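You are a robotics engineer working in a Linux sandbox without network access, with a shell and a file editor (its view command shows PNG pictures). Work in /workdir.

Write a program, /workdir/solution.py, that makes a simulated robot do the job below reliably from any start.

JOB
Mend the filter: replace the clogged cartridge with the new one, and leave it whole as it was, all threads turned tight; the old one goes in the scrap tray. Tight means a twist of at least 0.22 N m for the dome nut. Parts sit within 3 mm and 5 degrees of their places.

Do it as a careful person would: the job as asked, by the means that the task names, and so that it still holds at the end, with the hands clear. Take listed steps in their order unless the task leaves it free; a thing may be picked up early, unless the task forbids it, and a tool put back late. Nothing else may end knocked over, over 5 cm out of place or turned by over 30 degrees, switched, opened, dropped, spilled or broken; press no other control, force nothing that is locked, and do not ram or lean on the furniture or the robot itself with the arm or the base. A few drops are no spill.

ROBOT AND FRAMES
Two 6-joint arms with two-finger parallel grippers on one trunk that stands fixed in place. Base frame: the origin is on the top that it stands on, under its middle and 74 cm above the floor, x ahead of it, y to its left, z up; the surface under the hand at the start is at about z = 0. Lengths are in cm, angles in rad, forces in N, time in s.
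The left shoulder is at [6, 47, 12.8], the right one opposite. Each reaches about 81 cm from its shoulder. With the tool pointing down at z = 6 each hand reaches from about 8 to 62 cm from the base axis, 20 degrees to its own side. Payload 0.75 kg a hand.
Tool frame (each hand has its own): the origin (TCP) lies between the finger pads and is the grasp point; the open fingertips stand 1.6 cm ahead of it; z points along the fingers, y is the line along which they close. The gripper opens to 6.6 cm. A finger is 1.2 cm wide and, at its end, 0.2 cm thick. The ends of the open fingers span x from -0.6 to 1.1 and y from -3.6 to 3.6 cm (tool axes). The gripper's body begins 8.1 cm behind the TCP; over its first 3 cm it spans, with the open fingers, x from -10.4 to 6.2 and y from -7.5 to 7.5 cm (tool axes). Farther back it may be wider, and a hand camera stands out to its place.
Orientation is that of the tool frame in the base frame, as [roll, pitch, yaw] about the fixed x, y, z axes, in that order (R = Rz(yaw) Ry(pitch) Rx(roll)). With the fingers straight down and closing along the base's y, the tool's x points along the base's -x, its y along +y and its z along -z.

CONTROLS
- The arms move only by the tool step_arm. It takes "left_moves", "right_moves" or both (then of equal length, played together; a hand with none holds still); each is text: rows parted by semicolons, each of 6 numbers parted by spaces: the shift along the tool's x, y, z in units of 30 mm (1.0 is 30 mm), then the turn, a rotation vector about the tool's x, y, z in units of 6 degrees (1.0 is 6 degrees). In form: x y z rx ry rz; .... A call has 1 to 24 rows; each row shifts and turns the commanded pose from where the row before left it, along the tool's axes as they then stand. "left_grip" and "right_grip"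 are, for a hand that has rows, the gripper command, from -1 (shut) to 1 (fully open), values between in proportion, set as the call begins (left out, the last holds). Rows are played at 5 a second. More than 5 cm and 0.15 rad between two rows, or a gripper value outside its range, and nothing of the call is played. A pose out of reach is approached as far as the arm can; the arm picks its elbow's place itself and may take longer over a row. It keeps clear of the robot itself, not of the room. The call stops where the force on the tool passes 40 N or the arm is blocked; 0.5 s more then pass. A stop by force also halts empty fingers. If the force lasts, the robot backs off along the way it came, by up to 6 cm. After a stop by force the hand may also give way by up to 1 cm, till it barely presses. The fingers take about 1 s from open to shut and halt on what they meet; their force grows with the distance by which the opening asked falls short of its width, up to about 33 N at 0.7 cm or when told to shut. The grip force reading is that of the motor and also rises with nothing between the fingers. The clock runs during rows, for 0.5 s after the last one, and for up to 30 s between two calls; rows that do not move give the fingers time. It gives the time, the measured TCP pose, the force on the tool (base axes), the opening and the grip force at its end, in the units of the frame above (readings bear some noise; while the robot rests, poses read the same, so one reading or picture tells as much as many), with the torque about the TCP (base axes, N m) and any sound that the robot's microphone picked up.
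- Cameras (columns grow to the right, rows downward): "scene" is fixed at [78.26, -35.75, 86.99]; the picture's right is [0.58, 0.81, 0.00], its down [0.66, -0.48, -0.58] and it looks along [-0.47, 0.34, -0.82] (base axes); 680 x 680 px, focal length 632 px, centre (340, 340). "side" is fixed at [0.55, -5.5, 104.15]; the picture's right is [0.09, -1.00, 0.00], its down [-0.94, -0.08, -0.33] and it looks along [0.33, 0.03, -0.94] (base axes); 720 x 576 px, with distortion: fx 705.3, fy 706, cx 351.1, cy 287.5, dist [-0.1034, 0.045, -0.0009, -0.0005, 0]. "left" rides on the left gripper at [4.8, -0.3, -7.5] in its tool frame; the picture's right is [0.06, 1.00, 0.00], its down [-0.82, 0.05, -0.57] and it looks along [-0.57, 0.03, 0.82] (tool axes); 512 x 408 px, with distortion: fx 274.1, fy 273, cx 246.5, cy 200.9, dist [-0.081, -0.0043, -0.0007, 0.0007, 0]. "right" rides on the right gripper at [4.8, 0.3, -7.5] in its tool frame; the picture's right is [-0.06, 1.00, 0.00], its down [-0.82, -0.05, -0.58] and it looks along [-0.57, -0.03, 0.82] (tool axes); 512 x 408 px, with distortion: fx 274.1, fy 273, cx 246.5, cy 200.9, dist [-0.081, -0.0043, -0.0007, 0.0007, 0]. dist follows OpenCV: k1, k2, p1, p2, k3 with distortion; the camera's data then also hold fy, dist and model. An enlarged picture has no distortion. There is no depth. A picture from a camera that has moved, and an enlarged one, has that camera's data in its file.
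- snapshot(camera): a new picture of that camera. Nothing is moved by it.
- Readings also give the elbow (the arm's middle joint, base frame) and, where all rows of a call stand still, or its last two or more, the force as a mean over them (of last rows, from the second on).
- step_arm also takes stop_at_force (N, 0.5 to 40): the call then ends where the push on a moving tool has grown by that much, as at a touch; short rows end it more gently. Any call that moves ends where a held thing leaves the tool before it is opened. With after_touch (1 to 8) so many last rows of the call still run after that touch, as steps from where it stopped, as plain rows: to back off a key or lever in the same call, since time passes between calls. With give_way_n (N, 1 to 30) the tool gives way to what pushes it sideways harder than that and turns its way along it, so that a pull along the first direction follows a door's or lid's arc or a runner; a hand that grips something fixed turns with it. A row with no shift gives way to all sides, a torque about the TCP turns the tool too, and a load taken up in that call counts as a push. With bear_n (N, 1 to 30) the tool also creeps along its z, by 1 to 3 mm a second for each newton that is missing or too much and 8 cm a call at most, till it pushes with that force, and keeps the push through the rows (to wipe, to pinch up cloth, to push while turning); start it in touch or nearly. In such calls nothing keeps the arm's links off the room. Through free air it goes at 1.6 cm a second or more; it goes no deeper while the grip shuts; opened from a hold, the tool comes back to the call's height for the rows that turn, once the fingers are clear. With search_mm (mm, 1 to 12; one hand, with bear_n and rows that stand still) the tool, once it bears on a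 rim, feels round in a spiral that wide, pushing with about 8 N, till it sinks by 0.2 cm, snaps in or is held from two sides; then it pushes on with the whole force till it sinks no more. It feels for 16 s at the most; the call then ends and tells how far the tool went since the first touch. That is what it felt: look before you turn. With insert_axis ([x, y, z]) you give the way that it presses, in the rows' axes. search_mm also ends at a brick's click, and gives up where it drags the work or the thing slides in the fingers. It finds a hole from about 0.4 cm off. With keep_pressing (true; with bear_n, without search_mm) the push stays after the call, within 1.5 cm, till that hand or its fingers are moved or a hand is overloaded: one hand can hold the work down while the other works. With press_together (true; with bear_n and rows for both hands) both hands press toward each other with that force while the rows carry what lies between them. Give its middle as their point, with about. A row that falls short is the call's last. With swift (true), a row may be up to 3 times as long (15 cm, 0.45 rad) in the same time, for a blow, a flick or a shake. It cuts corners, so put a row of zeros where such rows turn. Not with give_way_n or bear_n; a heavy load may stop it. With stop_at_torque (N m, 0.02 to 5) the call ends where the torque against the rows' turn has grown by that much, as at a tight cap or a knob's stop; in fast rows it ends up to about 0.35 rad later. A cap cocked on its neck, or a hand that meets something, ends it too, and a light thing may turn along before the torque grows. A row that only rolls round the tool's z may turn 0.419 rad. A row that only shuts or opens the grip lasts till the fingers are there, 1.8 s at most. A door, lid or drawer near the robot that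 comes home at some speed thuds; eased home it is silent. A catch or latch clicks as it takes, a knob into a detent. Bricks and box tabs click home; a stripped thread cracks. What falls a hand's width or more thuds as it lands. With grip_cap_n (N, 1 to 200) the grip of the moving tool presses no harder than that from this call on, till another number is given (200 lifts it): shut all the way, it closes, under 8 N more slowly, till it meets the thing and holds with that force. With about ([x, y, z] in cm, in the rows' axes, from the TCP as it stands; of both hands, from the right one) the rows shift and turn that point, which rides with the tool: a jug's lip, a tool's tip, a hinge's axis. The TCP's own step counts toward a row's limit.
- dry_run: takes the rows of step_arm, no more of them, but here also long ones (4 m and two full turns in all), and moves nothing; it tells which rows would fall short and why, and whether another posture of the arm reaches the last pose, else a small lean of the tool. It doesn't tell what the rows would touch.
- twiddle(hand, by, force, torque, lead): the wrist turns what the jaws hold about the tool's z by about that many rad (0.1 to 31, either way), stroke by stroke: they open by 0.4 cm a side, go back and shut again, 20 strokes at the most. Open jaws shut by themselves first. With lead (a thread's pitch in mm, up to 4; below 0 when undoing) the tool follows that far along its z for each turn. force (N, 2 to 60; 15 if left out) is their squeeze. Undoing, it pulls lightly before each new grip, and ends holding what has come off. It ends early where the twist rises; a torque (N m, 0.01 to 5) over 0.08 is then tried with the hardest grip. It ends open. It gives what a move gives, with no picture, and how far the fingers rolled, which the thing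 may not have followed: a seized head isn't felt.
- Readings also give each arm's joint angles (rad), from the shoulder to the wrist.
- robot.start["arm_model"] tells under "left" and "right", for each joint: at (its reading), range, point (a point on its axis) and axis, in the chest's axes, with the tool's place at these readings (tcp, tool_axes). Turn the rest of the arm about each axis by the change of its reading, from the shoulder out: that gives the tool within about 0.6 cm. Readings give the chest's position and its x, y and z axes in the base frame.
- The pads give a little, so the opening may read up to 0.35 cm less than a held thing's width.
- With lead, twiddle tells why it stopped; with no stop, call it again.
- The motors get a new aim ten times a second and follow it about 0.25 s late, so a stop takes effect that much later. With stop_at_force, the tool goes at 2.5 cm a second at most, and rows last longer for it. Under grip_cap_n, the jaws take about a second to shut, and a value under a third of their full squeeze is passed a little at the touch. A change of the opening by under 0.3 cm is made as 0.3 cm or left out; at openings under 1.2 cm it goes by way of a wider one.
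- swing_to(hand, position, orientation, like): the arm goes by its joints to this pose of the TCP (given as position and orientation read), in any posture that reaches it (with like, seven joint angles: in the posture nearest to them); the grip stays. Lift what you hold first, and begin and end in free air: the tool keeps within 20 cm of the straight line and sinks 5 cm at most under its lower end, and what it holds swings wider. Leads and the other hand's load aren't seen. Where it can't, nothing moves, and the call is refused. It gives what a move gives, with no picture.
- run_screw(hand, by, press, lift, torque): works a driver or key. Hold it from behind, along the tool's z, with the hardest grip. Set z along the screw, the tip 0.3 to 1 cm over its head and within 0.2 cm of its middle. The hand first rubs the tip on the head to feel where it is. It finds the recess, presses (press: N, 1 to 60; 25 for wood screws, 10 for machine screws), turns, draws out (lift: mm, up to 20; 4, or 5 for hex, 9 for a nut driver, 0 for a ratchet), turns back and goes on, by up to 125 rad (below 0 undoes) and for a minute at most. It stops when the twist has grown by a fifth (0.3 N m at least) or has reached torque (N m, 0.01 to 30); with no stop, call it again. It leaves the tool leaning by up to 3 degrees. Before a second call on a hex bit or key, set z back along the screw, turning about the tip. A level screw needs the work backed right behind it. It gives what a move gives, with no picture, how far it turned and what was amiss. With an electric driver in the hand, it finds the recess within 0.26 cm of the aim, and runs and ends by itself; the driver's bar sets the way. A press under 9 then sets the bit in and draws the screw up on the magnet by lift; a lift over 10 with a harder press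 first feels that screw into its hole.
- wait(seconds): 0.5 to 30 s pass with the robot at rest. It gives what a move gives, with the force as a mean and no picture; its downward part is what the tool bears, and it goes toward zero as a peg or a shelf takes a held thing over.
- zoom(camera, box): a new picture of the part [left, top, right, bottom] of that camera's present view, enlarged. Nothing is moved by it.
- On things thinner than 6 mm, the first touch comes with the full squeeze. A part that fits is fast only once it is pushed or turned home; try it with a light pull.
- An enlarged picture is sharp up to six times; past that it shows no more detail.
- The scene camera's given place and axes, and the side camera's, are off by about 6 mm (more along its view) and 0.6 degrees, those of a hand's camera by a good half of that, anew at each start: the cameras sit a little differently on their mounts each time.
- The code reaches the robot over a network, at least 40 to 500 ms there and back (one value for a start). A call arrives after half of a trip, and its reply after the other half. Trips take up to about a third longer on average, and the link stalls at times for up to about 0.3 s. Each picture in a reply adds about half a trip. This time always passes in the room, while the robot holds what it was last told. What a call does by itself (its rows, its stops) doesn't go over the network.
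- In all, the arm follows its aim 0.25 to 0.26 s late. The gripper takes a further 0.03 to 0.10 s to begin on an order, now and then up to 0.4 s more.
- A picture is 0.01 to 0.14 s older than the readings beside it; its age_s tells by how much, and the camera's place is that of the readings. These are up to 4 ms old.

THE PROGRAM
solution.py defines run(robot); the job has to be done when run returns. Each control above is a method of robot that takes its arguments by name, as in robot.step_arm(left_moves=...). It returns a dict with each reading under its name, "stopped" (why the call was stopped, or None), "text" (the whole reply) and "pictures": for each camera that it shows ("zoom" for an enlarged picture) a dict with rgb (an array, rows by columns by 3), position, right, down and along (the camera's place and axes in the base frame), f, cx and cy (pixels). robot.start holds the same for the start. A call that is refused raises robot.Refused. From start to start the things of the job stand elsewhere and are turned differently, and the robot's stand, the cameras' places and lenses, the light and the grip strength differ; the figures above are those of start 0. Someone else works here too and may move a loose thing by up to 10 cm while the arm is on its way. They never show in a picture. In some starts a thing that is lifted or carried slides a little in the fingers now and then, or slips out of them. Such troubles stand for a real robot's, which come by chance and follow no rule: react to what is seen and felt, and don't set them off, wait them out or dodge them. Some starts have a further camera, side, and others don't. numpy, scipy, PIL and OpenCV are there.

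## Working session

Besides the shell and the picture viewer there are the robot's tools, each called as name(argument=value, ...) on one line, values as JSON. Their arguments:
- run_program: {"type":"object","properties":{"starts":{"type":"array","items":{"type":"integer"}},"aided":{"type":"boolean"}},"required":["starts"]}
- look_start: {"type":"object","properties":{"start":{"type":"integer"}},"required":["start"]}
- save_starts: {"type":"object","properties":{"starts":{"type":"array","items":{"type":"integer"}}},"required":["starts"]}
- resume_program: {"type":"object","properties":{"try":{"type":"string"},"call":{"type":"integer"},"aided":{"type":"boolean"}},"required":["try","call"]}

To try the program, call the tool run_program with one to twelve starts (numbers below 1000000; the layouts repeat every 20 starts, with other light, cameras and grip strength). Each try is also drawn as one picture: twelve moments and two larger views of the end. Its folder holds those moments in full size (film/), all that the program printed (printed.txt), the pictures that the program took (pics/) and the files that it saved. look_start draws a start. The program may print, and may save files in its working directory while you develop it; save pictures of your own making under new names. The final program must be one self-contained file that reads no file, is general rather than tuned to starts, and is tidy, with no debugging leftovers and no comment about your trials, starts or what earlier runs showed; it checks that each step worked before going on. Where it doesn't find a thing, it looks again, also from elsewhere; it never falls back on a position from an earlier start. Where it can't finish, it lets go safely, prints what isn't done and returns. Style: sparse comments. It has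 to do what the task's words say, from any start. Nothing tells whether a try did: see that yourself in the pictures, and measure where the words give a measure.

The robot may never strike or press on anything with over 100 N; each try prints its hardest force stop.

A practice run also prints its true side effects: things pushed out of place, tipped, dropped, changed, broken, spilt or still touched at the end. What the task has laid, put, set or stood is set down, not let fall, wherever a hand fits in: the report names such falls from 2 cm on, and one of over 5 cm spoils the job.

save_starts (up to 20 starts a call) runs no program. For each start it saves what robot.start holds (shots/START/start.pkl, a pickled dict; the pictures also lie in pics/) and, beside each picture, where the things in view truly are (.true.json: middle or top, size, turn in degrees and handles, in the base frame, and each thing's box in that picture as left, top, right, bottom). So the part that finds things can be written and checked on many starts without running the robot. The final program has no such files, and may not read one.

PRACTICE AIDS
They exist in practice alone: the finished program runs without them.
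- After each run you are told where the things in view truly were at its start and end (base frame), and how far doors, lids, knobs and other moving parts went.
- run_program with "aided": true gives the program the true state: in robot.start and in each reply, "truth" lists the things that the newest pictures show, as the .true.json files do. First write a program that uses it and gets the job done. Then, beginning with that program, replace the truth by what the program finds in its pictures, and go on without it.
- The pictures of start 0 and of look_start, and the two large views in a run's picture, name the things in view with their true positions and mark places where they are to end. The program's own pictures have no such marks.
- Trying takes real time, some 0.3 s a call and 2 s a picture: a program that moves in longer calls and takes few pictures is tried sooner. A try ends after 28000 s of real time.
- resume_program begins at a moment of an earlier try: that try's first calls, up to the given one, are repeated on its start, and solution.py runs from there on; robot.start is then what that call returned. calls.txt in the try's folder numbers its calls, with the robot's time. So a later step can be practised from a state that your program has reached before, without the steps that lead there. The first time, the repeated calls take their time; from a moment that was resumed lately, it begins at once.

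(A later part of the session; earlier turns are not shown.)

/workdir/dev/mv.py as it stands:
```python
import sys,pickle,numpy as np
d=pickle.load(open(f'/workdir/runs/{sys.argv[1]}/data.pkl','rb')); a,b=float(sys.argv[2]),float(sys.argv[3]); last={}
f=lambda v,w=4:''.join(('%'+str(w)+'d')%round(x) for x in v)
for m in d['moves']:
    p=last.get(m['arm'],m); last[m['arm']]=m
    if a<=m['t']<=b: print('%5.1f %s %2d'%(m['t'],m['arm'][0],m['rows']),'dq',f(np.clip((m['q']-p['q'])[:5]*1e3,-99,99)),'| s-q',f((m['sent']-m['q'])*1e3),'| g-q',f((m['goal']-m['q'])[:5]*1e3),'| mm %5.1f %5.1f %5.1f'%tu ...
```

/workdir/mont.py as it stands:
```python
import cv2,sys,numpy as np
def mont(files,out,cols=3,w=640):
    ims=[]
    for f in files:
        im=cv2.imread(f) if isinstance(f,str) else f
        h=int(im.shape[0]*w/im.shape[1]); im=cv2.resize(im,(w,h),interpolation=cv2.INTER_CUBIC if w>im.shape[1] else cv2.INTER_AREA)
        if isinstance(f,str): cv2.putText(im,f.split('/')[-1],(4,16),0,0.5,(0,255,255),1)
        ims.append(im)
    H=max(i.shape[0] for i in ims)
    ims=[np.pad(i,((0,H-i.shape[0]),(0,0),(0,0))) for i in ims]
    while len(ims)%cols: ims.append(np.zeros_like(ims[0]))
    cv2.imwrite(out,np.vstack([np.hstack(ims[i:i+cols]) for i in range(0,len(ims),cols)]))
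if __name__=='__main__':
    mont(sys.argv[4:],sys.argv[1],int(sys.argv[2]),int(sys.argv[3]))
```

```bash
cd /workdir && sed -n 112,146p runs/021_start41/printed.txt | cut -c1-210; python3 dev/mv.py 021_start41 495 565; grep -nE " (5[3-5][0-9])\.[0-9] s" runs/021_start41/calls.txt
```

```text
STEP fit pressure disc t 432.9 call 205
CHECKPOINT fit_disc call 205 t 432.9
  t450 v57 f52 right pressure disc ok 1.00/97 jump [-0.02  0.07  0.13] at [ 57.2  -29.64   0.62] tilt 0.0 true [57.0, -29.4, 0.6] 0 -130.0 
  settle right [ 56.6  -29.63  12.77] calls 0 err [ 0.01  0.08 -0.1 ] deg [-0.3 -0.2 -0.1] F [ 0. -1. -1.]
  settle right [ 56.6  -29.63   5.77] calls 1 err [0.09 0.15 0.14] deg [-0.  -0.3 -0.3] F [-1. -1. -0.]
  t453 v58 f53 right pressure disc NO 0.00/0 jump [ 0.  0. -0.] at [ 57.2  -29.64   0.62] tilt 0.0 true [60.2, -35.5, 0.6] 0 -127.0 
  t453 v58 f54 right pressure disc NO 0.00/0 jump [ 0.  0. -0.] at [ 57.2  -29.64   0.62] tilt 0.0 true [60.2, -35.5, 0.6] 0 -127.0 
Setback: the pressure disc is not where it was thought to be.
  t463 v60 f55 side pressure disc NO 0.36/55 jump [-0.  0.  0.] at [69.75 14.5   0.6 ] tilt 0.0 true [60.2, -35.5, 0.6] 0 -127.0 
  t463 v61 f56 side pressure disc ok 0.99/149 jump [-0.21  0.41  0.56] at [ 60.41 -35.55   0.6 ] tilt 0.0 true [60.2, -35.5, 0.6] 0 -127.0 
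  t473 v63 f57 right pressure disc ok 1.00/97 jump [-0.03 -0.13  0.17] at [ 60.38 -35.67   0.6 ] tilt 0.0 true [60.2, -35.5, 0.6] 0 -127.0 
  settle right [ 59.78 -35.58  12.75] calls 0 err [ 0.13  0.37 -0.05] deg [-0.1 -0.2 -0. ] F [ 0. -1. -0.]
  settle right [ 59.78 -35.58   5.75] calls 1 err [0.19 0.28 0.2 ] deg [-0.2  0.  -0.2] F [7. 2. 2.]
  t477 v64 f58 right pressure disc ok 1.00/128 jump [-0.01 -0.04 -0.  ] at [ 60.37 -35.7    0.6 ] tilt 0.0 true [60.2, -35.5, 0.6] 0 -127.0 
  settle right [ 59.77 -35.62   5.75] calls 2 err [ 0.    0.11 -0.17] deg [-0.2 -0.2 -0.1] F [ 8.  2. -0.]
  settle right [ 59.77 -35.62   1.75] calls 1 err [0.05 0.03 0.13] deg [-0.2 -0.2 -0.3] F [4. 1. 0.]
  t484 v65 f59 right pressure disc ok 1.00/141 jump [ 0.01 -0.01 -0.01] at [ 60.37 -35.71   0.6 ] tilt 0.0 true [60.2, -35.5, 0.6] 0 -127.0 
  settle right [ 59.77 -35.62   1.75] calls 1 err [0.02 0.03 0.12] deg [-0.2 -0.2 -0.3] F [-2. -0.  0.]
  t492 v66 f60 right pressure disc ok 1.00/112 jump [ 0.24 -0.01  0.04] at [ 60.33 -35.77   2.01] tilt 0.5 true [60.1, -35.6, 2.0] 1 -123.0 [-0.07 -0.    2.  ]
  t503 v67 f61 right filter head ok 0.98/323 jump [ 0.02  0.02 -0.04] at [31.81 -1.88  7.94] tilt 0.1 true [31.5, -1.8, 8.0] 0 -94.0 
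  t506 v68 f62 right pressure disc ok 0.95/103 jump [-0.01 -0.   -0.01] at [31.65 -2.02 18.7 ] tilt 0.7 true [31.4, -2.0, 18.7] 1 -72.0 [-0.08 -0.    2.  ]
  t506 v69 f63 right filter head ok 0.95/106 jump [-0.04  0.02 -0.01] at [31.81 -1.88  7.94] tilt 0.1 true [31.5, -1.8, 8.0] 0 -94.0 
  settle right [31.14 -2.44 18.39] calls 6 err [-0.03  0.03 -0.07] deg [-0.1 -0.1 -0.1] F [-1. -1. -4.]
   lower pressure disc (16.6, 15.8, 14.700000000000001) fits 2 [ 0.05  0.04 15.24] [ 0.5 -1.  -1.3]
  t522 v70 f64 right pressure disc ok 1.00/87 jump [-0. -0. -0.] at [31.75 -1.76 15.12] tilt 0.5 true [31.5, -1.7, 15.1] 0 -72.0 [-0.08 -0.    2.  ]
  t522 v71 f65 right filter head ok 0.97/89 jump [-0.01 -0.02 -0.02] at [31.81 -1.89  7.94] tilt 0.1 true [31.5, -1.8, 8.0] 0 -94.0 
  settle right [31.15 -2.44 15.6 ] calls 10 err [ 0.09 -0.05 -0.69] deg [-0.1 -0.7  0.3] F [ 6. 10.  6.]
   lower pressure disc (13.8, 13.5, 12.55) fits 2 [ 0.06 -0.05 12.82] [ 4.9  9.3 19. ]
  t547 v72 f66 right filter head ok 0.84/208 jump [ 0.01 -0.02 -0.02] at [31.81 -1.89  7.94] tilt 0.1 true [31.5, -1.8, 8.0] 0 -94.0 
  t547 v73 f67 right pressure disc ok 1.00/115 jump [-0.05 -0.09  0.04] at [31.75 -1.97 13.42] tilt 0.1 true [31.5, -1.9, 13.4] 0 -72.0 [ 0.09 -0.05 12.84]
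  t553 v74 f68 left filter head ok 0.87/352 jump [ 0.08 -0.01 -0.05] at [31.8  -1.89  7.94] tilt 0.1 true [31.5, -1.8, 8.0] 0 -94.0 
  t553 v74 f69 left pressure disc ok 0.82/96 jump [-0.01  0.02 -0.06] at [31.73 -1.96 13.36] tilt 0.2 true [31.5, -1.9, 13.4] 0 -72.0 [ 0.08 -0.05 12.78]
DONE fit pressure disc local [ 0.08 -0.05 12.78] true rel [ 0.  -0.1  5.4]
STEP fit dome t 552.7 call 269
CHECKPOINT fit_dome call 269 t 552.7
495.8 r 11 dq    2 -99 -99  99  99 | s-q   -4 -33   3   0 -11   5 | g-q   -2 -11   2   1  -8 | mm  -0.4   0.3  -5.6 | F   -5  -1  -5 Mz  0.03 op 4.25
502.6 r 25 dq   99 -99  99 -61 -75 | s-q    4 -22  -3  -5  -8  14 | g-q    4  -1  -1  -5  -7 | mm   0.8  -1.6  -1.2 | F    0   0  -2 Mz  0.00 op 4.25
505.9 r  7 dq  -96  99 -99  57  44 | s-q    3 -22  -3  -9 -11  12 | g-q    3  -2   2  -9 -11 | mm   0.1  -1.6  -2.3 | F   -1  -3  -4 Mz  0.05 op 4.25
509.6 r  5 dq    0   9  37  -3 -53 | s-q    2 -24   9  -9 -12  13 | g-q    2  -4  14  -9 -12 | mm   0.6   0.7   1.8 | F    2   4   2 Mz  0.05 op 4.25
511.1 r  3 dq    0  -2  15  -5 -14 | s-q    4 -25   2  -9  -5  10 | g-q    2  -2  -1  -4   2 | mm   0.6  -0.6  -1.9 | F    2   4   0 Mz  0.01 op 4.25
512.6 r  3 dq    0   0   0   1   2 | s-q    5 -26   1 -11  -7  11 | g-q    2  -2  -1  -5   0 | mm   0.2  -0.7  -1.8 | F    2   2  -1 Mz  0.01 op 4.25
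514.1 r  3 dq    3  -2   0  -5  -5 | s-q    4 -25   0 -10  -3   9 | g-q   -1   0  -1   0   5 | mm  -0.2   0.7  -1.3 | F    2   5   0 Mz  0.03 op 4.25
515.6 r  3 dq    0   0   0   0  14 | s-q    3 -26  -1 -10 -14   9 | g-q   -1   0  -1   0  -9 | mm  -0.9  -1.7  -2.3 | F   -2  -3  -5 Mz  0.07 op 4.25
517.1 r  3 dq    0   0  -1  -2  -9 | s-q    3 -27  -2  -8 -10   9 | g-q   -1   0   0   2   0 | mm  -0.2   0.2  -0.7 | F   -1  -1  -4 Mz -0.01 op 4.25
520.3 r 11 dq    0   6  42 -14 -54 | s-q    3 -22   4  -5 -13   7 | g-q   -1   5   5   6  -3 | mm   0.6   0.1   5.3 | F    0  -1  -1 Mz  0.01 op 4.25
522.0 r  4 dq    0   7  12  -1 -19 | s-q    2 -23   7  -6 -14   8 | g-q   -1   4   9   3  -5 | mm   0.7   1.3   5.6 | F    0   2   2 Mz -0.03 op 4.25
525.3 r  3 dq   -3  -2   0   7  -2 | s-q    4 -20  14 -11 -20  17 | g-q    0   6  16  -2 -11 | mm   0.8   1.5   7.8 | F    1   3   5 Mz -0.10 op 4.25
526.8 r  3 dq    1  -5  12  -9 -16 | s-q    2 -12  13  -2 -12   7 | g-q   -1  11   4   7   5 | mm   0.7   1.3   7.7 | F    1   4   8 Mz -0.10 op 4.25
528.3 r  3 dq   -1   0   2   3  -3 | s-q    2  -6  14  -1  -7  10 | g-q    0  11   2   4   8 | mm   0.8   1.3   7.7 | F    0   5  12 Mz -0.09 op 4.25
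529.8 r  3 dq   -2  -2   0   6  -2 | s-q    4   2  16  -5  -2  15 | g-q    2  13   2  -2  10 | mm   0.8   1.2   7.7 | F    1   2  10 Mz -0.03 op 4.25
531.3 r  3 dq    2   0   2  -4   0 | s-q    3   9  17  -3   1  16 | g-q    0  13   0   2  10 | mm   0.8   1.2   7.6 | F   -2  -3  12 Mz  0.04 op 4.25
532.8 r  3 dq    0   2  -2  -3   2 | s-q    4  13  20   1   3  14 | g-q    0  11   2   5   8 | mm   0.8   1.3   7.6 | F   -1  -2  16 Mz  0.07 op 4.25
534.3 r  3 dq    1   0   0  -2   0 | s-q    2  16  23   6   5  10 | g-q   -1  11   2   7   8 | mm   0.9   1.3   7.5 | F   -2  -4  14 Mz  0.10 op 4.25
535.9 r  3 dq   -1   0  -2   3   3 | s-q    2  16  28   7   5  11 | g-q    0  11   4   4   5 | mm   0.6   1.1   7.5 | F    2   5  21 Mz -0.04 op 4.25
537.4 r  3 dq    0   0   2   2  -1 | s-q    2  16  28   8   8  19 | g-q    0  11   2   2   6 | mm   0.5   1.0   7.6 | F    0  -2  15 Mz  0.11 op 4.25
538.9 r  3 dq   -4  22   5   5   3 | s-q    6  -6  25   4   7  12 | g-q    4 -11  -3  -3   3 | mm   1.0  -0.5  -6.8 | F    6  10   6 Mz -0.01 op 4.25
541.4 r  8 dq    2  -5  24 -12 -33 | s-q    4  10  28   8   3  15 | g-q    2   5   0   1  -1 | mm   0.8  -0.7   2.7 | F    5   9  19 Mz -0.11 op 4.25
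543.5 r  1 dq    0  -2  -1  -2   2 | s-q    4  12  29  10   1  17 | g-q    2   7   1   3  -3 | mm   0.7  -0.9   2.9 | F   -1  -2  -2 Mz  0.07 op 6.14
546.0 r  8 dq    3 -40  36  -1   7 | s-q   -1  21 -84  29  93 -17 | g-q   -2  18-110  22  89 | mm  -5.0 -10.3 -25.5 | F   -1  -6  -4 Mz  0.10 op 6.14
547.3 r  1 dq    0   0   0   0   2 | s-q   -1  21 -84  29  91 -17 | g-q   -2  18-110  22  87 | mm  -5.0 -10.3 -25.2 | F   -3  -6  -3 Mz  0.06 op 6.60
552.7 l 12 dq  -99  99 -44 -49 -82 | s-q    0 -13 -19   1   0  -2 | g-q    0   7 -14   1   0 | mm  -0.5   2.4  -4.0 | F   -2  -3  -2 Mz  0.13 op 6.58
557.4 l 12 dq   99 -99  47  56  82 | s-q    7 -11  -9  -6  -5  10 | g-q    7   9  -4  -6  -5 | mm  -2.1   1.5   0.5 | F    2  -2   2 Mz -0.06 op 6.58
559.3 r  4 dq    2 -28 -76  19  89 | s-q   -3  31-101  23  99 -15 | g-q   -4  32-121  19  95 | mm  -5.6  -8.8 -21.4 | F    0  -2  -3 Mz  0.06 op 6.60
563.4 r 16 dq   99 -99  99 -99   0 | s-q  -34  39-107  80  91 -72 | g-q  -35  44-123  76  88 | mm   0.5 -11.2 -24.0 | F    2  -2   0 Mz  0.04 op 6.60
564.8 r  3 dq    0  -2   0  -5 -14 | s-q  -37  30-113  81  86 -75 | g-q  -37  49-108  81  85 | mm   0.3  -8.9 -16.8 | F   -1   3  -1 Mz -0.07 op 6.60
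256:256 531.3 s step_arm
257:257 532.8 s step_arm
258:258 534.3 s step_arm
259:259 535.9 s step_arm
260:260 537.4 s step_arm
261:261 538.9 s step_arm
262:262 541.4 s step_arm
263:263 543.5 s step_arm
264:264 546.0 s step_arm
265:265 547.3 s step_arm
266:266 547.7 s zoom
267:267 549.0 s zoom
268:268 552.7 s step_arm
269:269 553.1 s zoom
270:270 557.4 s step_arm
271:271 559.3 s step_arm
```

```bash
cd /workdir && cat > solution.py <<'EOF'
import numpy as np
def run(robot):
    def show(r):
        print(r['text'][:900].replace('\n',' | ')); print()
    show(robot.start)
    r = robot.step_arm(right_moves='0 0 0 0 0 0', right_grip=0.88, grip_cap_n=200); show(r)
    for k in range(2):
        r = robot.step_arm(right_moves='0 0 0 0 0 0;0 0 0 0 0 0;0 0 0 0 0 0'); print(r['right_position'], r['right_orientation'], r['right_ft_force'], r['right_joint angles'])
    for k in range(6):
        r = robot.step_arm(right_moves='0.1 0 -0.17 0 0 0;0 0 0 0 0 0;0 0 0 0 0 0'); print(r['right_position'], r['right_orientation'], r['right_ft_force'], r['right_joint angles'])
EOF
```

```text
(no output)
```

resume_program(try="021_start41", call=262, aided=true)

```text
start 41: the program ran to its end; ended at 556 s after 9 calls; force stops 0; side effects: none; picture: runs/022_start41/film.png
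truly, at the start (base frame, cm): filter head middle [31.5, -1.8, 8.0], turned -94.0 degrees; new cartridge middle [27.0, 18.9, 4.0], turned -121.0 degrees; pressure disc middle [31.5, -1.8, 13.4], turned -94.0 degrees; filter dome middle [31.5, -1.8, 9.4], turned -94.0 degrees; dome nut middle [31.5, -1.8, 15.4], turned -94.0 degrees; clogged cartridge middle [31.5, -1.8, 8.8], turned -94.0 degrees; scrap top [30.9, -21.3, 0.4], turned -91.0 degrees; scrap tray middle [30.9, -21.3, 1.8], turned -91.0 degrees; filter leaflet middle [54.0, 30.7, 13.3], turned -91.0 degrees
truly, at the end (base frame, cm): filter head middle [31.5, -1.8, 8.0], turned -94.0 degrees; new cartridge middle [31.6, -1.8, 8.8], turned -126.0 degrees; pressure disc middle [31.5, -1.9, 13.4], turned -72.0 degrees; filter dome middle [8.9, -18.0, 5.4], turned -70.0 degrees; dome nut middle [14.9, -10.1, 0.8], turned 32.0 degrees; clogged cartridge middle [30.9, -21.1, 4.4], turned -109.0 degrees; scrap top [30.9, -21.3, 0.4], turned -91.0 degrees; scrap tray middle [30.9, -21.3, 1.8], turned -91.0 degrees; filter leaflet middle [54.0, 30.7, 13.3], turned -91.0 degrees
4, -0.01, 0.0] | left_opening: 6.58 | left_gripper_force: 0.1 | left_joint angles: [0.782, -0.714, 0.0, 1.936, -0.527, 1.339, -2.431] | left_elbow: [-4.79, 57.69, 39.39] | right_position: [30.37, -2.19, 14.67] | right_orientation: [-3.133, -0.508, 0.737] | right_ft_force: [3.3, 9.3, 17.7] | right_ft_torque: [-0.42, -0.16, -0.1] | right_opening: 4.25 | right_gripper_force: 30.6 | right_joint angles: [1.145, 0.246, 0.0, 1.607, -0.255, 0.829, -2.606] | right_elbow: [11.4, -35.1, 40.51] | right joints allow a turn about the tool's z of: [5.585, -0.349] | chest position: [-0.0, 0.0, 12.8] | chest axes: [[1.0, 0.0, 0.0002], [0.0, 1.0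, 0.0], [-0.0002, 0.0, 1.0]]

t: 543.5 | left_position: [29.28, 37.68, 35.46] | left_orientation: [-3.115, -0.778, -0.047] | left_ft_force: [0.7, -0.6, 0.6] | left_mean force: [-0.08, 0.23, -0.09] | left_ft_torque: [0.0, 0.0, -0.02] | left_opening: 6.58 | left_gripper_force: 0.1 | left_joint angles: [0.782, -0.714, 0.0, 1.936, -0.527, 1.339, -2.431] | left_elbow: [-4.79, 57.69, 39.39] | right_position: [30.36, -2.21, 14.69] | right_orientation: [-3.135, -0.508, 0.738] | right_ft_force: [-0.7, -2.6, -1.5] | right_mean force: [-1.36, -3.09, -1.53] | right_ft_torque: [0.3, -0.06, 0.05] | right_opening: 6.24 | right_gripper_force: 0.0 | right_joint angles: [1.145, 0.244, 0.0, 1.606, -0.257, 0.831, -2.608] | right_elbow: [11.4, -35.1, 40.51] | right hand out of reach, approached as far as the arm can: row 1 (row 1: the arm can't take that pose from this posture; short by 0.0 cm and 0.07 rad) | right joints allow a turn about the tool's z of: [5.585, -0.349] | che

[30.37, -2.21, 14.7] [-3.135, -0.508, 0.738] [-0.6, -2.1, -1.8] [1.145, 0.244, 0.0, 1.606, -0.257, 0.831, -2.608]
[30.37, -2.2, 14.71] [-3.135, -0.508, 0.738] [-1.1, -2.4, -1.3] [1.145, 0.244, 0.0, 1.606, -0.257, 0.833, -2.608]
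[29.93, -2.91, 12.47] [-3.138, -0.503, 0.738] [3.0, 8.3, 1.7] [1.15, 0.246, 0.0, 1.682, -0.279, 0.764, -2.573]
[29.86, -3.06, 12.4] [3.138, -0.496, 0.738] [1.7, 1.1, -5.6] [1.15, 0.244, 0.0, 1.682, -0.279, 0.775, -2.573]
[29.83, -3.16, 12.72] [3.134, -0.489, 0.742] [0.0, 0.2, -7.1] [1.15, 0.241, 0.0, 1.674, -0.274, 0.794, -2.581]
[29.82, -3.05, 13.47] [3.136, -0.491, 0.74] [-0.1, -0.4, -6.3] [1.15, 0.236, 0.0, 1.658, -0.267, 0.813, -2.59]
[29.8, -3.08, 14.01] [3.136, -0.489, 0.741] [0.2, 0.1, -7.1] [1.15, 0.23, 0.0, 1.646, -0.264, 0.829, -2.597]
[29.82, -3.03, 14.53] [3.136, -0.489, 0.743] [0.3, 1.6, -6.0] [1.15, 0.227, 0.0, 1.634, -0.258, 0.846, -2.604]
```

```bash
cd /workdir && grep -n "STEP tighten" runs/021_start47/printed.txt; awk '/STEP tighten/{f=1} f' runs/021_start47/printed.txt | grep -v "^ *$" | cut -c1-190 | tail -42
```

```text
192:STEP tighten dome nut t 630.2 call 353
  t664 v98 f99 left filter head ok 0.90/349 jump [0.   0.03 0.  ] at [38.23  6.19  7.9 ] tilt 0.3 true [37.9, 5.9, 8.0] 0 -67.0 
  settle left [38.19  6.19 16.95] calls 0 err [-0.12  0.02  0.05] deg [-0.3 -0.5  0.9] F [-6.  7. -5.]
  STROKE True 8 to 2.85 count 15.11 before ([15.2, 16.7], 89.0) M 0.00 op 3.24
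  t678 v99 f100 left filter head ok 0.89/354 jump [ 0.02  0.04 -0.  ] at [38.23  6.2   7.9 ] tilt 0.3 true [37.9, 5.9, 8.0] 0 -67.0 
  settle left [38.19  6.19 16.86] calls 5 err [ 0.07 -0.06 -0.12] deg [-0. -0.  0.] F [ 12. -14.   5.]
  STROKE True 8 to 2.85 count 15.02 before ([15.1, 16.6], 129.0) M -0.05 op 3.24
  t699 v100 f101 left filter head ok 0.88/346 jump [0.01 0.05 0.  ] at [38.23  6.2   7.9 ] tilt 0.3 true [37.9, 5.9, 8.0] 0 -67.0 
  settle left [38.19  6.2  16.77] calls 0 err [-0.12  0.01  0.11] deg [ 0.1 -0.4  1.4] F [ 8. -9.  4.]
  STROKE True 8 to 2.85 count 14.93 before ([15.0, 16.5], 160.0) M -0.11 op 3.24
  t712 v101 f102 left filter head ok 0.88/345 jump [0.03 0.05 0.02] at [38.23  6.2   7.9 ] tilt 0.3 true [37.9, 5.9, 8.0] 0 -67.0 
  settle left [38.19  6.2  16.68] calls 3 err [ 0.04 -0.11 -0.05] deg [-0.1 -0.2  0. ] F [-2.  2.  0.]
  STROKE True 8 to 2.85 count 14.84 before ([14.9, 16.4], -170.0) M -0.02 op 3.27
  t728 v102 f103 left filter head ok 0.87/336 jump [0.02 0.05 0.  ] at [38.23  6.21  7.9 ] tilt 0.3 true [37.9, 5.9, 8.0] 0 -67.0 
  settle left [38.19  6.2  16.65] calls 0 err [-0.04  0.03 -0.09] deg [-0.2 -0.6  1.5] F [-9. 11. -4.]
  STROKE True 8 to 2.85 count 14.75 before ([14.8, 16.3], -138.0) M -0.02 op 3.33
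  t739 v103 f104 left filter head ok 0.86/339 jump [ 0.01  0.05 -0.  ] at [38.23  6.21  7.9 ] tilt 0.3 true [37.9, 5.9, 8.0] 0 -67.0 
  settle left [38.19  6.21 16.65] calls 0 err [ 0.03 -0.06 -0.16] deg [-0.1 -0.4  1.5] F [ 2. -3.  2.]
  STOPPED stopped in row 14 (left hand): the torque grew by the amount asked; the commanded pose is now the measured one | t: 747.1 left_position: [38.96, 6.38, 16.62] left_orientation: [3.1
  STROKE False 8 to 2.00 count 14.67 before ([14.8, 16.3], -103.0) M 0.01 op 2.88
  t752 v104 f105 left filter head NO 0.23/79 jump [0. 0. 0.] at [38.23  6.21  7.9 ] tilt 0.3 true [37.4, 3.8, 8.2] 2 -56.0 
  t752 v104 f106 left filter head ok 0.75/215 jump [-0.   -2.25  0.07] at [37.74  4.05  7.96] tilt 0.4 true [37.4, 3.8, 8.2] 2 -56.0 
  settle left [37.75  4.01 16.71] calls 10 err [-0.09 -0.17 -0.48] deg [-0.2 -0.4 -0.4] F [-5.  7. -2.]
  FIRM 0.42 0.28 by 0.507 lag 0.021 3.18
  t788 v105 f107 left filter head ok 0.90/393 jump [-0.21  0.2   0.04] at [37.58  4.22  7.98] tilt 0.3 true [37.2, 4.0, 8.0] 0 -55.0 
  t788 v106 f108 left dome nut ok 1.00/146 jump [0.   0.   0.03] at [37.55  4.21 15.48] tilt 0.2 true [37.2, 4.0, 15.5] 0 90.0 [-0.   0.  14.7]
  t792 v107 f109 left filter head ok 0.92/361 jump [-0.   -0.03  0.  ] at [37.57  4.21  7.98] tilt 0.3 true [37.2, 4.0, 8.0] 0 -55.0 
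  settle left [37.54  4.19 16.73] calls 4 err [-0.04 -0.04 -0.14] deg [-0.2 -0.3 -0.2] F [ 6. -7.  1.]
  FIRM 0.39 0.22 by 0.507 lag 0.029 3.21
  t818 v108 f110 left filter head ok 0.90/362 jump [0.01 0.01 0.02] at [37.58  4.21  7.99] tilt 0.3 true [37.2, 4.0, 8.0] 0 -55.0 
  t818 v109 f111 left dome nut ok 0.99/145 jump [0.   0.   0.02] at [37.55  4.2  15.48] tilt 0.3 true [37.2, 4.0, 15.5] 0 64.0 [-0.    0.   14.69]
  t822 v110 f112 left filter head ok 0.86/328 jump [-0.04  0.   -0.01] at [37.55  4.21  7.99] tilt 0.2 true [37.2, 4.0, 8.0] 0 -55.0 
  settle left [37.53  4.2  16.74] calls 0 err [-0.06  0.1  -0.06] deg [ 0.  -0.6  0.9] F [-3.  4. -3.]
  STOPPED stopped in row 2 (left hand): the torque grew by the amount asked; the commanded pose is now the measured one | t: 826.5 left_position: [37.11, 4.24, 16.97] left_orientation: [3.09
  STROKE False 8 to -2.75 count 14.67 before ([14.7, 16.2], 64.0) M 0.13 op 3.3
  t829 v111 f113 left filter head ok 0.83/315 jump [-0.02  0.    0.02] at [37.54  4.21  7.99] tilt 0.2 true [37.2, 4.0, 8.0] 0 -55.0 
  settle left [37.52  4.2  16.74] calls 0 err [-0.02  0.08  0.13] deg [ 0.1 -0.4  0.1] F [-10.  12.  -7.]
  FIRM 0.39 0.40 by 0.225 lag 0.063 3.18
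  t840 v112 f114 left filter head ok 0.86/340 jump [ 0.03 -0.02 -0.  ] at [37.55  4.21  7.99] tilt 0.2 true [37.2, 4.0, 8.0] 0 -55.0 
  t840 v113 f115 left dome nut ok 0.87/128 jump [0.   0.02 0.02] at [37.52  4.2  15.49] tilt 0.2 true [37.2, 4.0, 15.5] 0 53.0 [-0.01  0.01 14.7 ]
DONE tighten dome nut local [ 0.    0.   14.67] true rel [0.  0.  7.5]
The filter is mended.
END t 861.1 left []
```

```bash
cd /workdir && for r in 020_start20 020_start30 021_start43 021_start45 021_start52 021_start54; do echo == $r; awk '/STEP tighten/{f=1} f' runs/$r/printed.txt | grep -E "STROKE|FIRM|STOPPED|head" | cut -c1-150 | tail -6; done
```

```text
== 020_start20
  t674 v95 f89 right filter head ok 0.81/314 jump [-0.03 -0.    0.04] at [35.8  -4.12  7.95] tilt 0.2 true [36.6, -4.2, 8.0] 0 -110.0 
  STOPPED stopped in row 12 (right hand): the torque grew by the amount asked; the commanded pose is now the measured one | t: 681.2 left_position: [2
  STROKE False 8 to 1.49 count 14.59 before ([14.8, 16.3], -86.0) M 0.15 op 3.36
  t685 v96 f90 right filter head ok 0.81/317 jump [-0.01 -0.    0.03] at [35.8  -4.12  7.95] tilt 0.2 true [36.6, -4.2, 8.0] 0 -110.0 
  FIRM 0.42 0.45 by 0.249 lag 0.065 3.25
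  t700 v97 f91 right filter head ok 0.78/299 jump [-0.01  0.03  0.  ] at [35.8  -4.12  7.95] tilt 0.2 true [36.6, -4.2, 8.0] 0 -110.0 
== 020_start30
  t752 v115 f109 left filter head ok 0.86/313 jump [-0.01  0.   -0.02] at [28.25 12.26  7.93] tilt 0.4 true [26.8, 12.0, 8.0] 0 -83.0 
  STOPPED stopped in row 2 (left hand): the torque grew by the amount asked; the commanded pose is now the measured one | t: 755.4 left_position: [27.
  STROKE False 8 to -2.73 count 14.65 before ([14.7, 16.2], -86.0) M 0.06 op 3.3
  t757 v116 f110 left filter head ok 0.87/319 jump [-0.   -0.   -0.03] at [28.25 12.26  7.93] tilt 0.4 true [26.8, 12.0, 8.0] 0 -83.0 
  FIRM 0.42 0.45 by 0.475 lag 0.070 3.26
  t775 v117 f111 left filter head ok 0.91/339 jump [0.04 0.01 0.03] at [28.25 12.26  7.93] tilt 0.4 true [26.8, 12.0, 8.0] 0 -83.0 
== 021_start43
  t792 v100 f100 left filter head ok 0.85/319 jump [-0.02  0.03  0.  ] at [34.75  0.06  7.94] tilt 0.1 true [34.6, 0.0, 8.0] 0 -96.0 
  STOPPED stopped in row 15 (left hand): the torque grew by the amount asked; the commanded pose is now the measured one | t: 804.2 left_position: [34
  STROKE False 8 to 2.82 count 14.66 before ([14.8, 16.3], 154.0) M 0.01 op 3.33
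  t809 v101 f101 left filter head ok 0.84/315 jump [-0.01  0.01  0.01] at [34.75  0.06  7.94] tilt 0.1 true [34.6, 0.0, 8.0] 0 -96.0 
  FIRM 0.42 0.43 by 0.005 lag 0.042 3.29
  t817 v102 f102 left filter head ok 0.84/312 jump [-0.01 -0.    0.  ] at [34.75  0.06  7.94] tilt 0.1 true [34.6, 0.0, 8.0] 0 -96.0 
== 021_start45
  t690 v109 f111 left filter head ok 0.85/312 jump [ 0.01  0.01 -0.01] at [21.9   1.66  7.95] tilt 0.2 true [21.6, 1.4, 8.0] 0 -113.0 
  STOPPED stopped in row 12 (left hand): the torque grew by the amount asked; the commanded pose is now the measured one | t: 697.2 left_position: [21
  STROKE False 8 to 1.14 count 14.68 before ([14.8, 16.3], -130.0) M 0.14 op 3.25
  t701 v110 f112 left filter head ok 0.85/311 jump [ 0.02  0.01 -0.  ] at [21.9   1.66  7.95] tilt 0.2 true [21.6, 1.4, 8.0] 0 -113.0 
  FIRM 0.42 0.48 by 0.275 lag 0.066 3.28
  t712 v111 f113 left filter head ok 0.88/318 jump [ 0.02 -0.02  0.01] at [21.91  1.66  7.95] tilt 0.2 true [21.6, 1.4, 8.0] 0 -113.0 
== 021_start52
  t986 v171 f191 left filter head ok 0.88/331 jump [-0.01 -0.05 -0.04] at [38.42  2.5   7.92] tilt 0.1 true [38.3, 2.5, 8.0] 0 -98.0 
  STOPPED stopped in row 4 (left hand): the torque grew by the amount asked; the commanded pose is now the measured one | t: 993.9 left_position: [38.
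  STROKE False 8 to -1.68 count 14.65 before ([14.7, 16.2], 95.0) M 0.20 op 3.25
  t997 v172 f192 left filter head ok 0.87/325 jump [-0.13 -0.03  0.04] at [38.41  2.5   7.92] tilt 0.1 true [38.3, 2.5, 8.0] 0 -98.0 
  FIRM 0.42 0.46 by 0.375 lag 0.077 3.19
  t1012 v173 f193 left filter head ok 0.85/312 jump [0.01 0.   0.  ] at [38.41  2.5   7.92] tilt 0.1 true [38.3, 2.5, 8.0] 0 -98.0 
== 021_start54
  t720 v112 f114 left filter head ok 0.90/347 jump [0.   0.03 0.02] at [20.5   2.97  7.89] tilt 0.2 true [20.9, 2.8, 8.0] 0 -87.0 
  STOPPED stopped in row 11 (left hand): the torque grew by the amount asked; the commanded pose is now the measured one | t: 729.5 left_position: [20
  STROKE False 8 to 0.93 count 14.69 before ([14.8, 16.3], -132.0) M 0.09 op 3.28
  t733 v113 f115 left filter head ok 0.84/322 jump [0.02 0.02 0.01] at [20.5   2.97  7.89] tilt 0.2 true [20.9, 2.8, 8.0] 0 -87.0 
  FIRM 0.42 0.44 by 0.250 lag 0.069 3.19
  t746 v114 f116 left filter head ok 0.93/354 jump [-0.   -0.    0.01] at [20.5   2.97  7.89] tilt 0.2 true [20.9, 2.8, 8.0] 0 -87.0 
```

```bash
cd /workdir && awk '/STEP fit dome t/{f=1} /STEP fit dome nut/{f=0} f' runs/021_start52/printed.txt | cut -c1-200 | head -60
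```

```text
STEP fit dome t 436.9 call 261
CHECKPOINT fit_dome call 261 t 436.9
  t446 v69 f65 right dome ok 1.00/331 jump [0.02 0.   0.07] at [18.99  4.11  5.36] tilt 0.0 true [18.9, 4.1, 5.4] 0 -154.0 
  settle right [18.64  3.59 20.39] calls 0 err [ 0.07  0.03 -0.2 ] deg [-0.1 -0.4 -0.1] F [1. 7. 2.]
  settle right [18.64  3.59 13.39] calls 1 err [-0.08  0.07  0.12] deg [ 0.2 -0.4  0. ] F [0. 1. 0.]
  t448 v70 f66 right dome ok 1.00/331 jump [-0.04 -0.02  0.01] at [18.98  4.11  5.36] tilt 0.0 true [18.9, 4.1, 5.4] 0 -154.0 
  settle right [18.63  3.59 13.39] calls 0 err [-0.    0.09  0.11] deg [ 0.1 -0.4  0.1] F [0. 1. 0.]
  settle right [18.63  3.59  9.39] calls 1 err [-0.06  0.08  0.04] deg [ 0.3 -0.1  0.1] F [0. 4. 1.]
  t452 v71 f67 right dome ok 0.92/276 jump [-0.    0.03  0.01] at [18.98  4.11  5.36] tilt 0.0 true [18.9, 4.1, 5.4] 0 -154.0 
  settle right [18.63  3.6   9.39] calls 0 err [0.   0.06 0.03] deg [ 0.2 -0.1  0.1] F [0. 4. 1.]
  t457 v72 f68 right dome ok 0.95/242 jump [-0.1  -0.    0.02] at [18.98  3.88  6.92] tilt 1.0 true [18.9, 3.9, 6.9] 1 -154.0 [-4.11  0.11  8.46]
  t463 v73 f69 right filter head ok 0.82/302 jump [0.08 0.05 0.01] at [38.48  2.47  7.94] tilt 0.0 true [38.4, 2.6, 8.0] 0 -100.0 
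  t467 v74 f70 right dome ok 0.94/218 jump [-0.11 -0.07 -0.23] at [38.46  2.53 19.58] tilt 1.7 true [38.3, 2.8, 19.7] 0 -176.0 [-4.25  0.3   8.64]
  t467 v75 f71 right filter head ok 0.78/165 jump [ 0.06  0.02 -0.01] at [38.48  2.47  7.94] tilt 0.0 true [38.4, 2.6, 8.0] 0 -100.0 
  t471 v76 f72 left filter head ok 0.90/343 jump [ 0.13 -0.09  0.04] at [38.49  2.47  7.94] tilt 0.0 true [38.4, 2.6, 8.0] 0 -100.0 
  t471 v76 f73 left dome NO 0.78/21 jump [ 0. -0.  0.] at [38.37  2.46 19.69] tilt 1.6 true [38.3, 2.8, 19.8] 0 -176.0 [-4.25  0.3   8.64]
  settle right [38.11  2.17 24.61] calls 1 err [-0.02 -0.08 -0.02] deg [-0.4 -0.6  0. ] F [ -8. -14.  -9.]
  t478 v77 f74 right dome ok 0.97/224 jump [0.01 0.02 0.  ] at [38.48  2.31 20.17] tilt 1.5 true [38.4, 2.6, 20.3] 2 -177.0 [-4.34  0.35  8.59]
  t478 v78 f75 right filter head ok 0.82/211 jump [-0.08  0.01 -0.03] at [38.49  2.47  7.94] tilt 0.0 true [38.4, 2.6, 8.0] 0 -100.0 
  t478 v79 f76 left filter head ok 0.92/358 jump [-0.01 -0.02 -0.05] at [38.49  2.47  7.94] tilt 0.0 true [38.4, 2.6, 8.0] 0 -100.0 
  t478 v79 f77 left dome NO 1.00/24 jump [-0.  0.  0.] at [38.57  2.3  20.2 ] tilt 1.5 true [38.4, 2.6, 20.3] 2 -177.0 [-4.34  0.35  8.59]
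  settle right [38.05  2.22 24.6 ] calls 3 err [ 0.04  0.02 -0.05] deg [-0.  -0.2 -0.1] F [-1. -1. -5.]
  t489 v80 f78 right dome ok 0.96/220 jump [0.01 0.01 0.  ] at [38.36  2.28 20.53] tilt 0.6 true [38.2, 2.6, 20.6] 1 -177.0 [-4.38  0.36  8.56]
  t489 v81 f79 right filter head ok 0.82/196 jump [0.04 0.04 0.01] at [38.49  2.47  7.94] tilt 0.0 true [38.4, 2.6, 8.0] 0 -100.0 
  t489 v82 f80 left filter head ok 0.90/350 jump [ 0.   -0.01 -0.01] at [38.49  2.47  7.94] tilt 0.0 true [38.4, 2.6, 8.0] 0 -100.0 
  t489 v82 f81 left dome NO 0.92/23 jump [0. 0. 0.] at [38.42  2.33 20.61] tilt 0.3 true [38.2, 2.7, 20.7] 1 -176.0 [-4.38  0.36  8.56]
  settle right [38.11  2.07 24.6 ] calls 4 err [-0.04 -0.   -0.13] deg [-0.1 -0.2  0.2] F [-1. -2. -4.]
  t501 v83 f82 right dome ok 0.97/220 jump [0.01 0.   0.01] at [38.58  2.49 20.22] tilt 0.2 true [38.4, 2.8, 20.3] 2 -177.0 [-4.38  0.35  8.56]
  t501 v84 f83 right filter head ok 0.83/201 jump [ 0.02 -0.02 -0.  ] at [38.49  2.47  7.94] tilt 0.0 true [38.4, 2.6, 8.0] 0 -100.0 
  t501 v85 f84 left filter head ok 0.92/356 jump [-0.01 -0.01 -0.01] at [38.49  2.47  7.94] tilt 0.1 true [38.4, 2.6, 8.0] 0 -100.0 
  t501 v85 f85 left dome NO 0.83/20 jump [0. 0. 0.] at [38.56  2.51 20.23] tilt 0.2 true [38.4, 2.8, 20.3] 2 -177.0 [-4.38  0.35  8.56]
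  settle right [38.17  2.27 24.59] calls 0 err [ 0.02 -0.07 -0.11] deg [ 0.1 -0.2  0.2] F [2. 5. 1.]
  t508 v86 f86 right dome ok 0.95/222 jump [0.01 0.01 0.  ] at [38.52  2.29 20.25] tilt 0.8 true [38.3, 2.6, 20.3] 2 -177.0 [-4.41  0.35  8.54]
  t508 v87 f87 right filter head ok 0.80/195 jump [ 0.01 -0.    0.  ] at [38.49  2.47  7.94] tilt 0.0 true [38.4, 2.6, 8.0] 0 -100.0 
  t508 v88 f88 left filter head ok 0.92/356 jump [-0. -0. -0.] at [38.48  2.47  7.94] tilt 0.1 true [38.4, 2.6, 8.0] 0 -100.0 
  t508 v88 f89 left dome NO 0.68/17 jump [ 0. -0. -0.] at [38.5   2.31 20.26] tilt 0.8 true [38.3, 2.6, 20.4] 2 -177.0 [-4.41  0.35  8.54]
  settle right [37.95  2.14 24.59] calls 3 err [-0.04  0.04 -0.02] deg [-0.  -0.1  0.1] F [4. 7. 2.]
  t519 v89 f90 right dome ok 0.96/214 jump [0. 0. 0.] at [38.44  2.45 20.49] tilt 0.2 true [38.2, 2.7, 20.6] 2 -177.0 [-4.42  0.36  8.53]
  t519 v90 f91 right filter head ok 0.77/165 jump [ 0.06 -0.02  0.  ] at [38.48  2.47  7.94] tilt 0.0 true [38.4, 2.6, 8.0] 0 -100.0 
  t519 v91 f92 left filter head ok 0.89/346 jump [-0. -0.  0.] at [38.48  2.47  7.94] tilt 0.0 true [38.4, 2.6, 8.0] 0 -100.0 
  t519 v91 f93 left dome NO 0.68/17 jump [ 0.  0. -0.] at [38.38  2.47 20.49] tilt 0.2 true [38.2, 2.7, 20.6] 2 -177.0 [-4.42  0.36  8.53]
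  settle right [38.22  2.08 24.59] calls 4 err [0.03 0.03 0.11] deg [0.  0.2 0.1] F [4. 6. 3.]
  t531 v92 f94 right dome ok 0.96/239 jump [ 0.05  0.07 -0.07] at [38.75  2.44 20.19] tilt 1.2 true [38.6, 2.8, 20.3] 2 -177.0 [-4.5   0.49  8.55]
  t531 v93 f95 right filter head ok 0.80/187 jump [ 0.01 -0.01  0.  ] at [38.48  2.47  7.94] tilt 0.0 true [38.4, 2.6, 8.0] 0 -100.0 
  t531 v94 f96 left filter head ok 0.91/353 jump [-0. -0.  0.] at [38.48  2.47  7.94] tilt 0.0 true [38.4, 2.6, 8.0] 0 -100.0 
  t531 v94 f97 left dome NO 0.88/22 jump [-0.  0. -0.] at [38.67  2.48 20.17] tilt 1.2 true [38.5, 2.8, 20.2] 2 -177.0 [-4.5   0.49  8.55]
  settle right [37.99  2.28 24.65] calls 3 err [ 0.02  0.03 -0.06] deg [ 0.  -0.3  0.1] F [4. 6. 0.]
Setback: the dome does not go down the rod.
  t549 v95 f98 right filter head ok 0.87/319 jump [ 0.05 -0.03 -0.01] at [38.49  2.47  7.94] tilt 0.0 true [38.4, 2.6, 8.0] 0 -100.0 
  t553 v96 f99 right dome ok 0.96/234 jump [ 0.01  0.   -0.  ] at [38.5   2.68 19.59] tilt 1.7 true [38.3, 3.0, 19.7] 2 -177.0 [-4.58  0.46  8.51]
  t553 v97 f100 right filter head NO 0.73/136 jump [-0. -0.  0.] at [38.49  2.47  7.94] tilt 0.0 true [38.4, 2.6, 8.0] 0 -100.0 
  t557 v98 f101 left filter head ok 0.89/336 jump [ 0.11 -0.1   0.06] at [38.49  2.47  7.94] tilt 0.0 true [38.4, 2.6, 8.0] 0 -100.0 
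  t557 v98 f102 left dome NO 0.75/24 jump [ 0. -0.  0.] at [38.44  2.64 19.62] tilt 1.7 true [38.3, 3.0, 19.7] 2 -177.0 [-4.58  0.46  8.51]
  settle right [38.04  2.11 24.64] calls 4 err [ 0.05 -0.03  0.1 ] deg [ 0.  -0.1 -0. ] F [ 4.  5. -0.]
  t568 v99 f103 right dome ok 0.95/228 jump [ 0. -0.  0.] at [38.43  2.51 20.76] tilt 0.3 true [38.3, 2.9, 20.9] 3 -177.0 [-4.59  0.44  8.51]
  t568 v100 f104 right filter head NO 0.73/163 jump [ 0. -0. -0.] at [38.49  2.47  7.94] tilt 0.0 true [38.4, 2.6, 8.0] 0 -100.0 
  t568 v101 f105 left filter head ok 0.89/340 jump [0.01 0.   0.01] at [38.49  2.47  7.94] tilt 0.0 true [38.4, 2.6, 8.0] 0 -100.0 
  t568 v101 f106 left dome NO 0.85/23 jump [-0.  0. -0.] at [38.43  2.51 20.75] tilt 0.3 true [38.3, 2.9, 20.8] 3 -177.0 [-4.59  0.44  8.51]
  settle right [37.98  2.16 24.64] calls 3 err [-0.03  0.04 -0.02] deg [-0.1  0.1  0.2] F [ 1.  1. -2.]
  t578 v102 f107 right dome ok 0.95/236 jump [0.01 0.01 0.  ] at [38.41  2.4  20.38] tilt 0.5 true [38.2, 2.7, 20.5] 2 -177.0 [-4.63  0.45  8.48]
```

```bash
cd /workdir && python3 dev/show.py d52 3 600 021_start52 f68 f70 f71 f73 f74 f77
```

```text
(no output)
```

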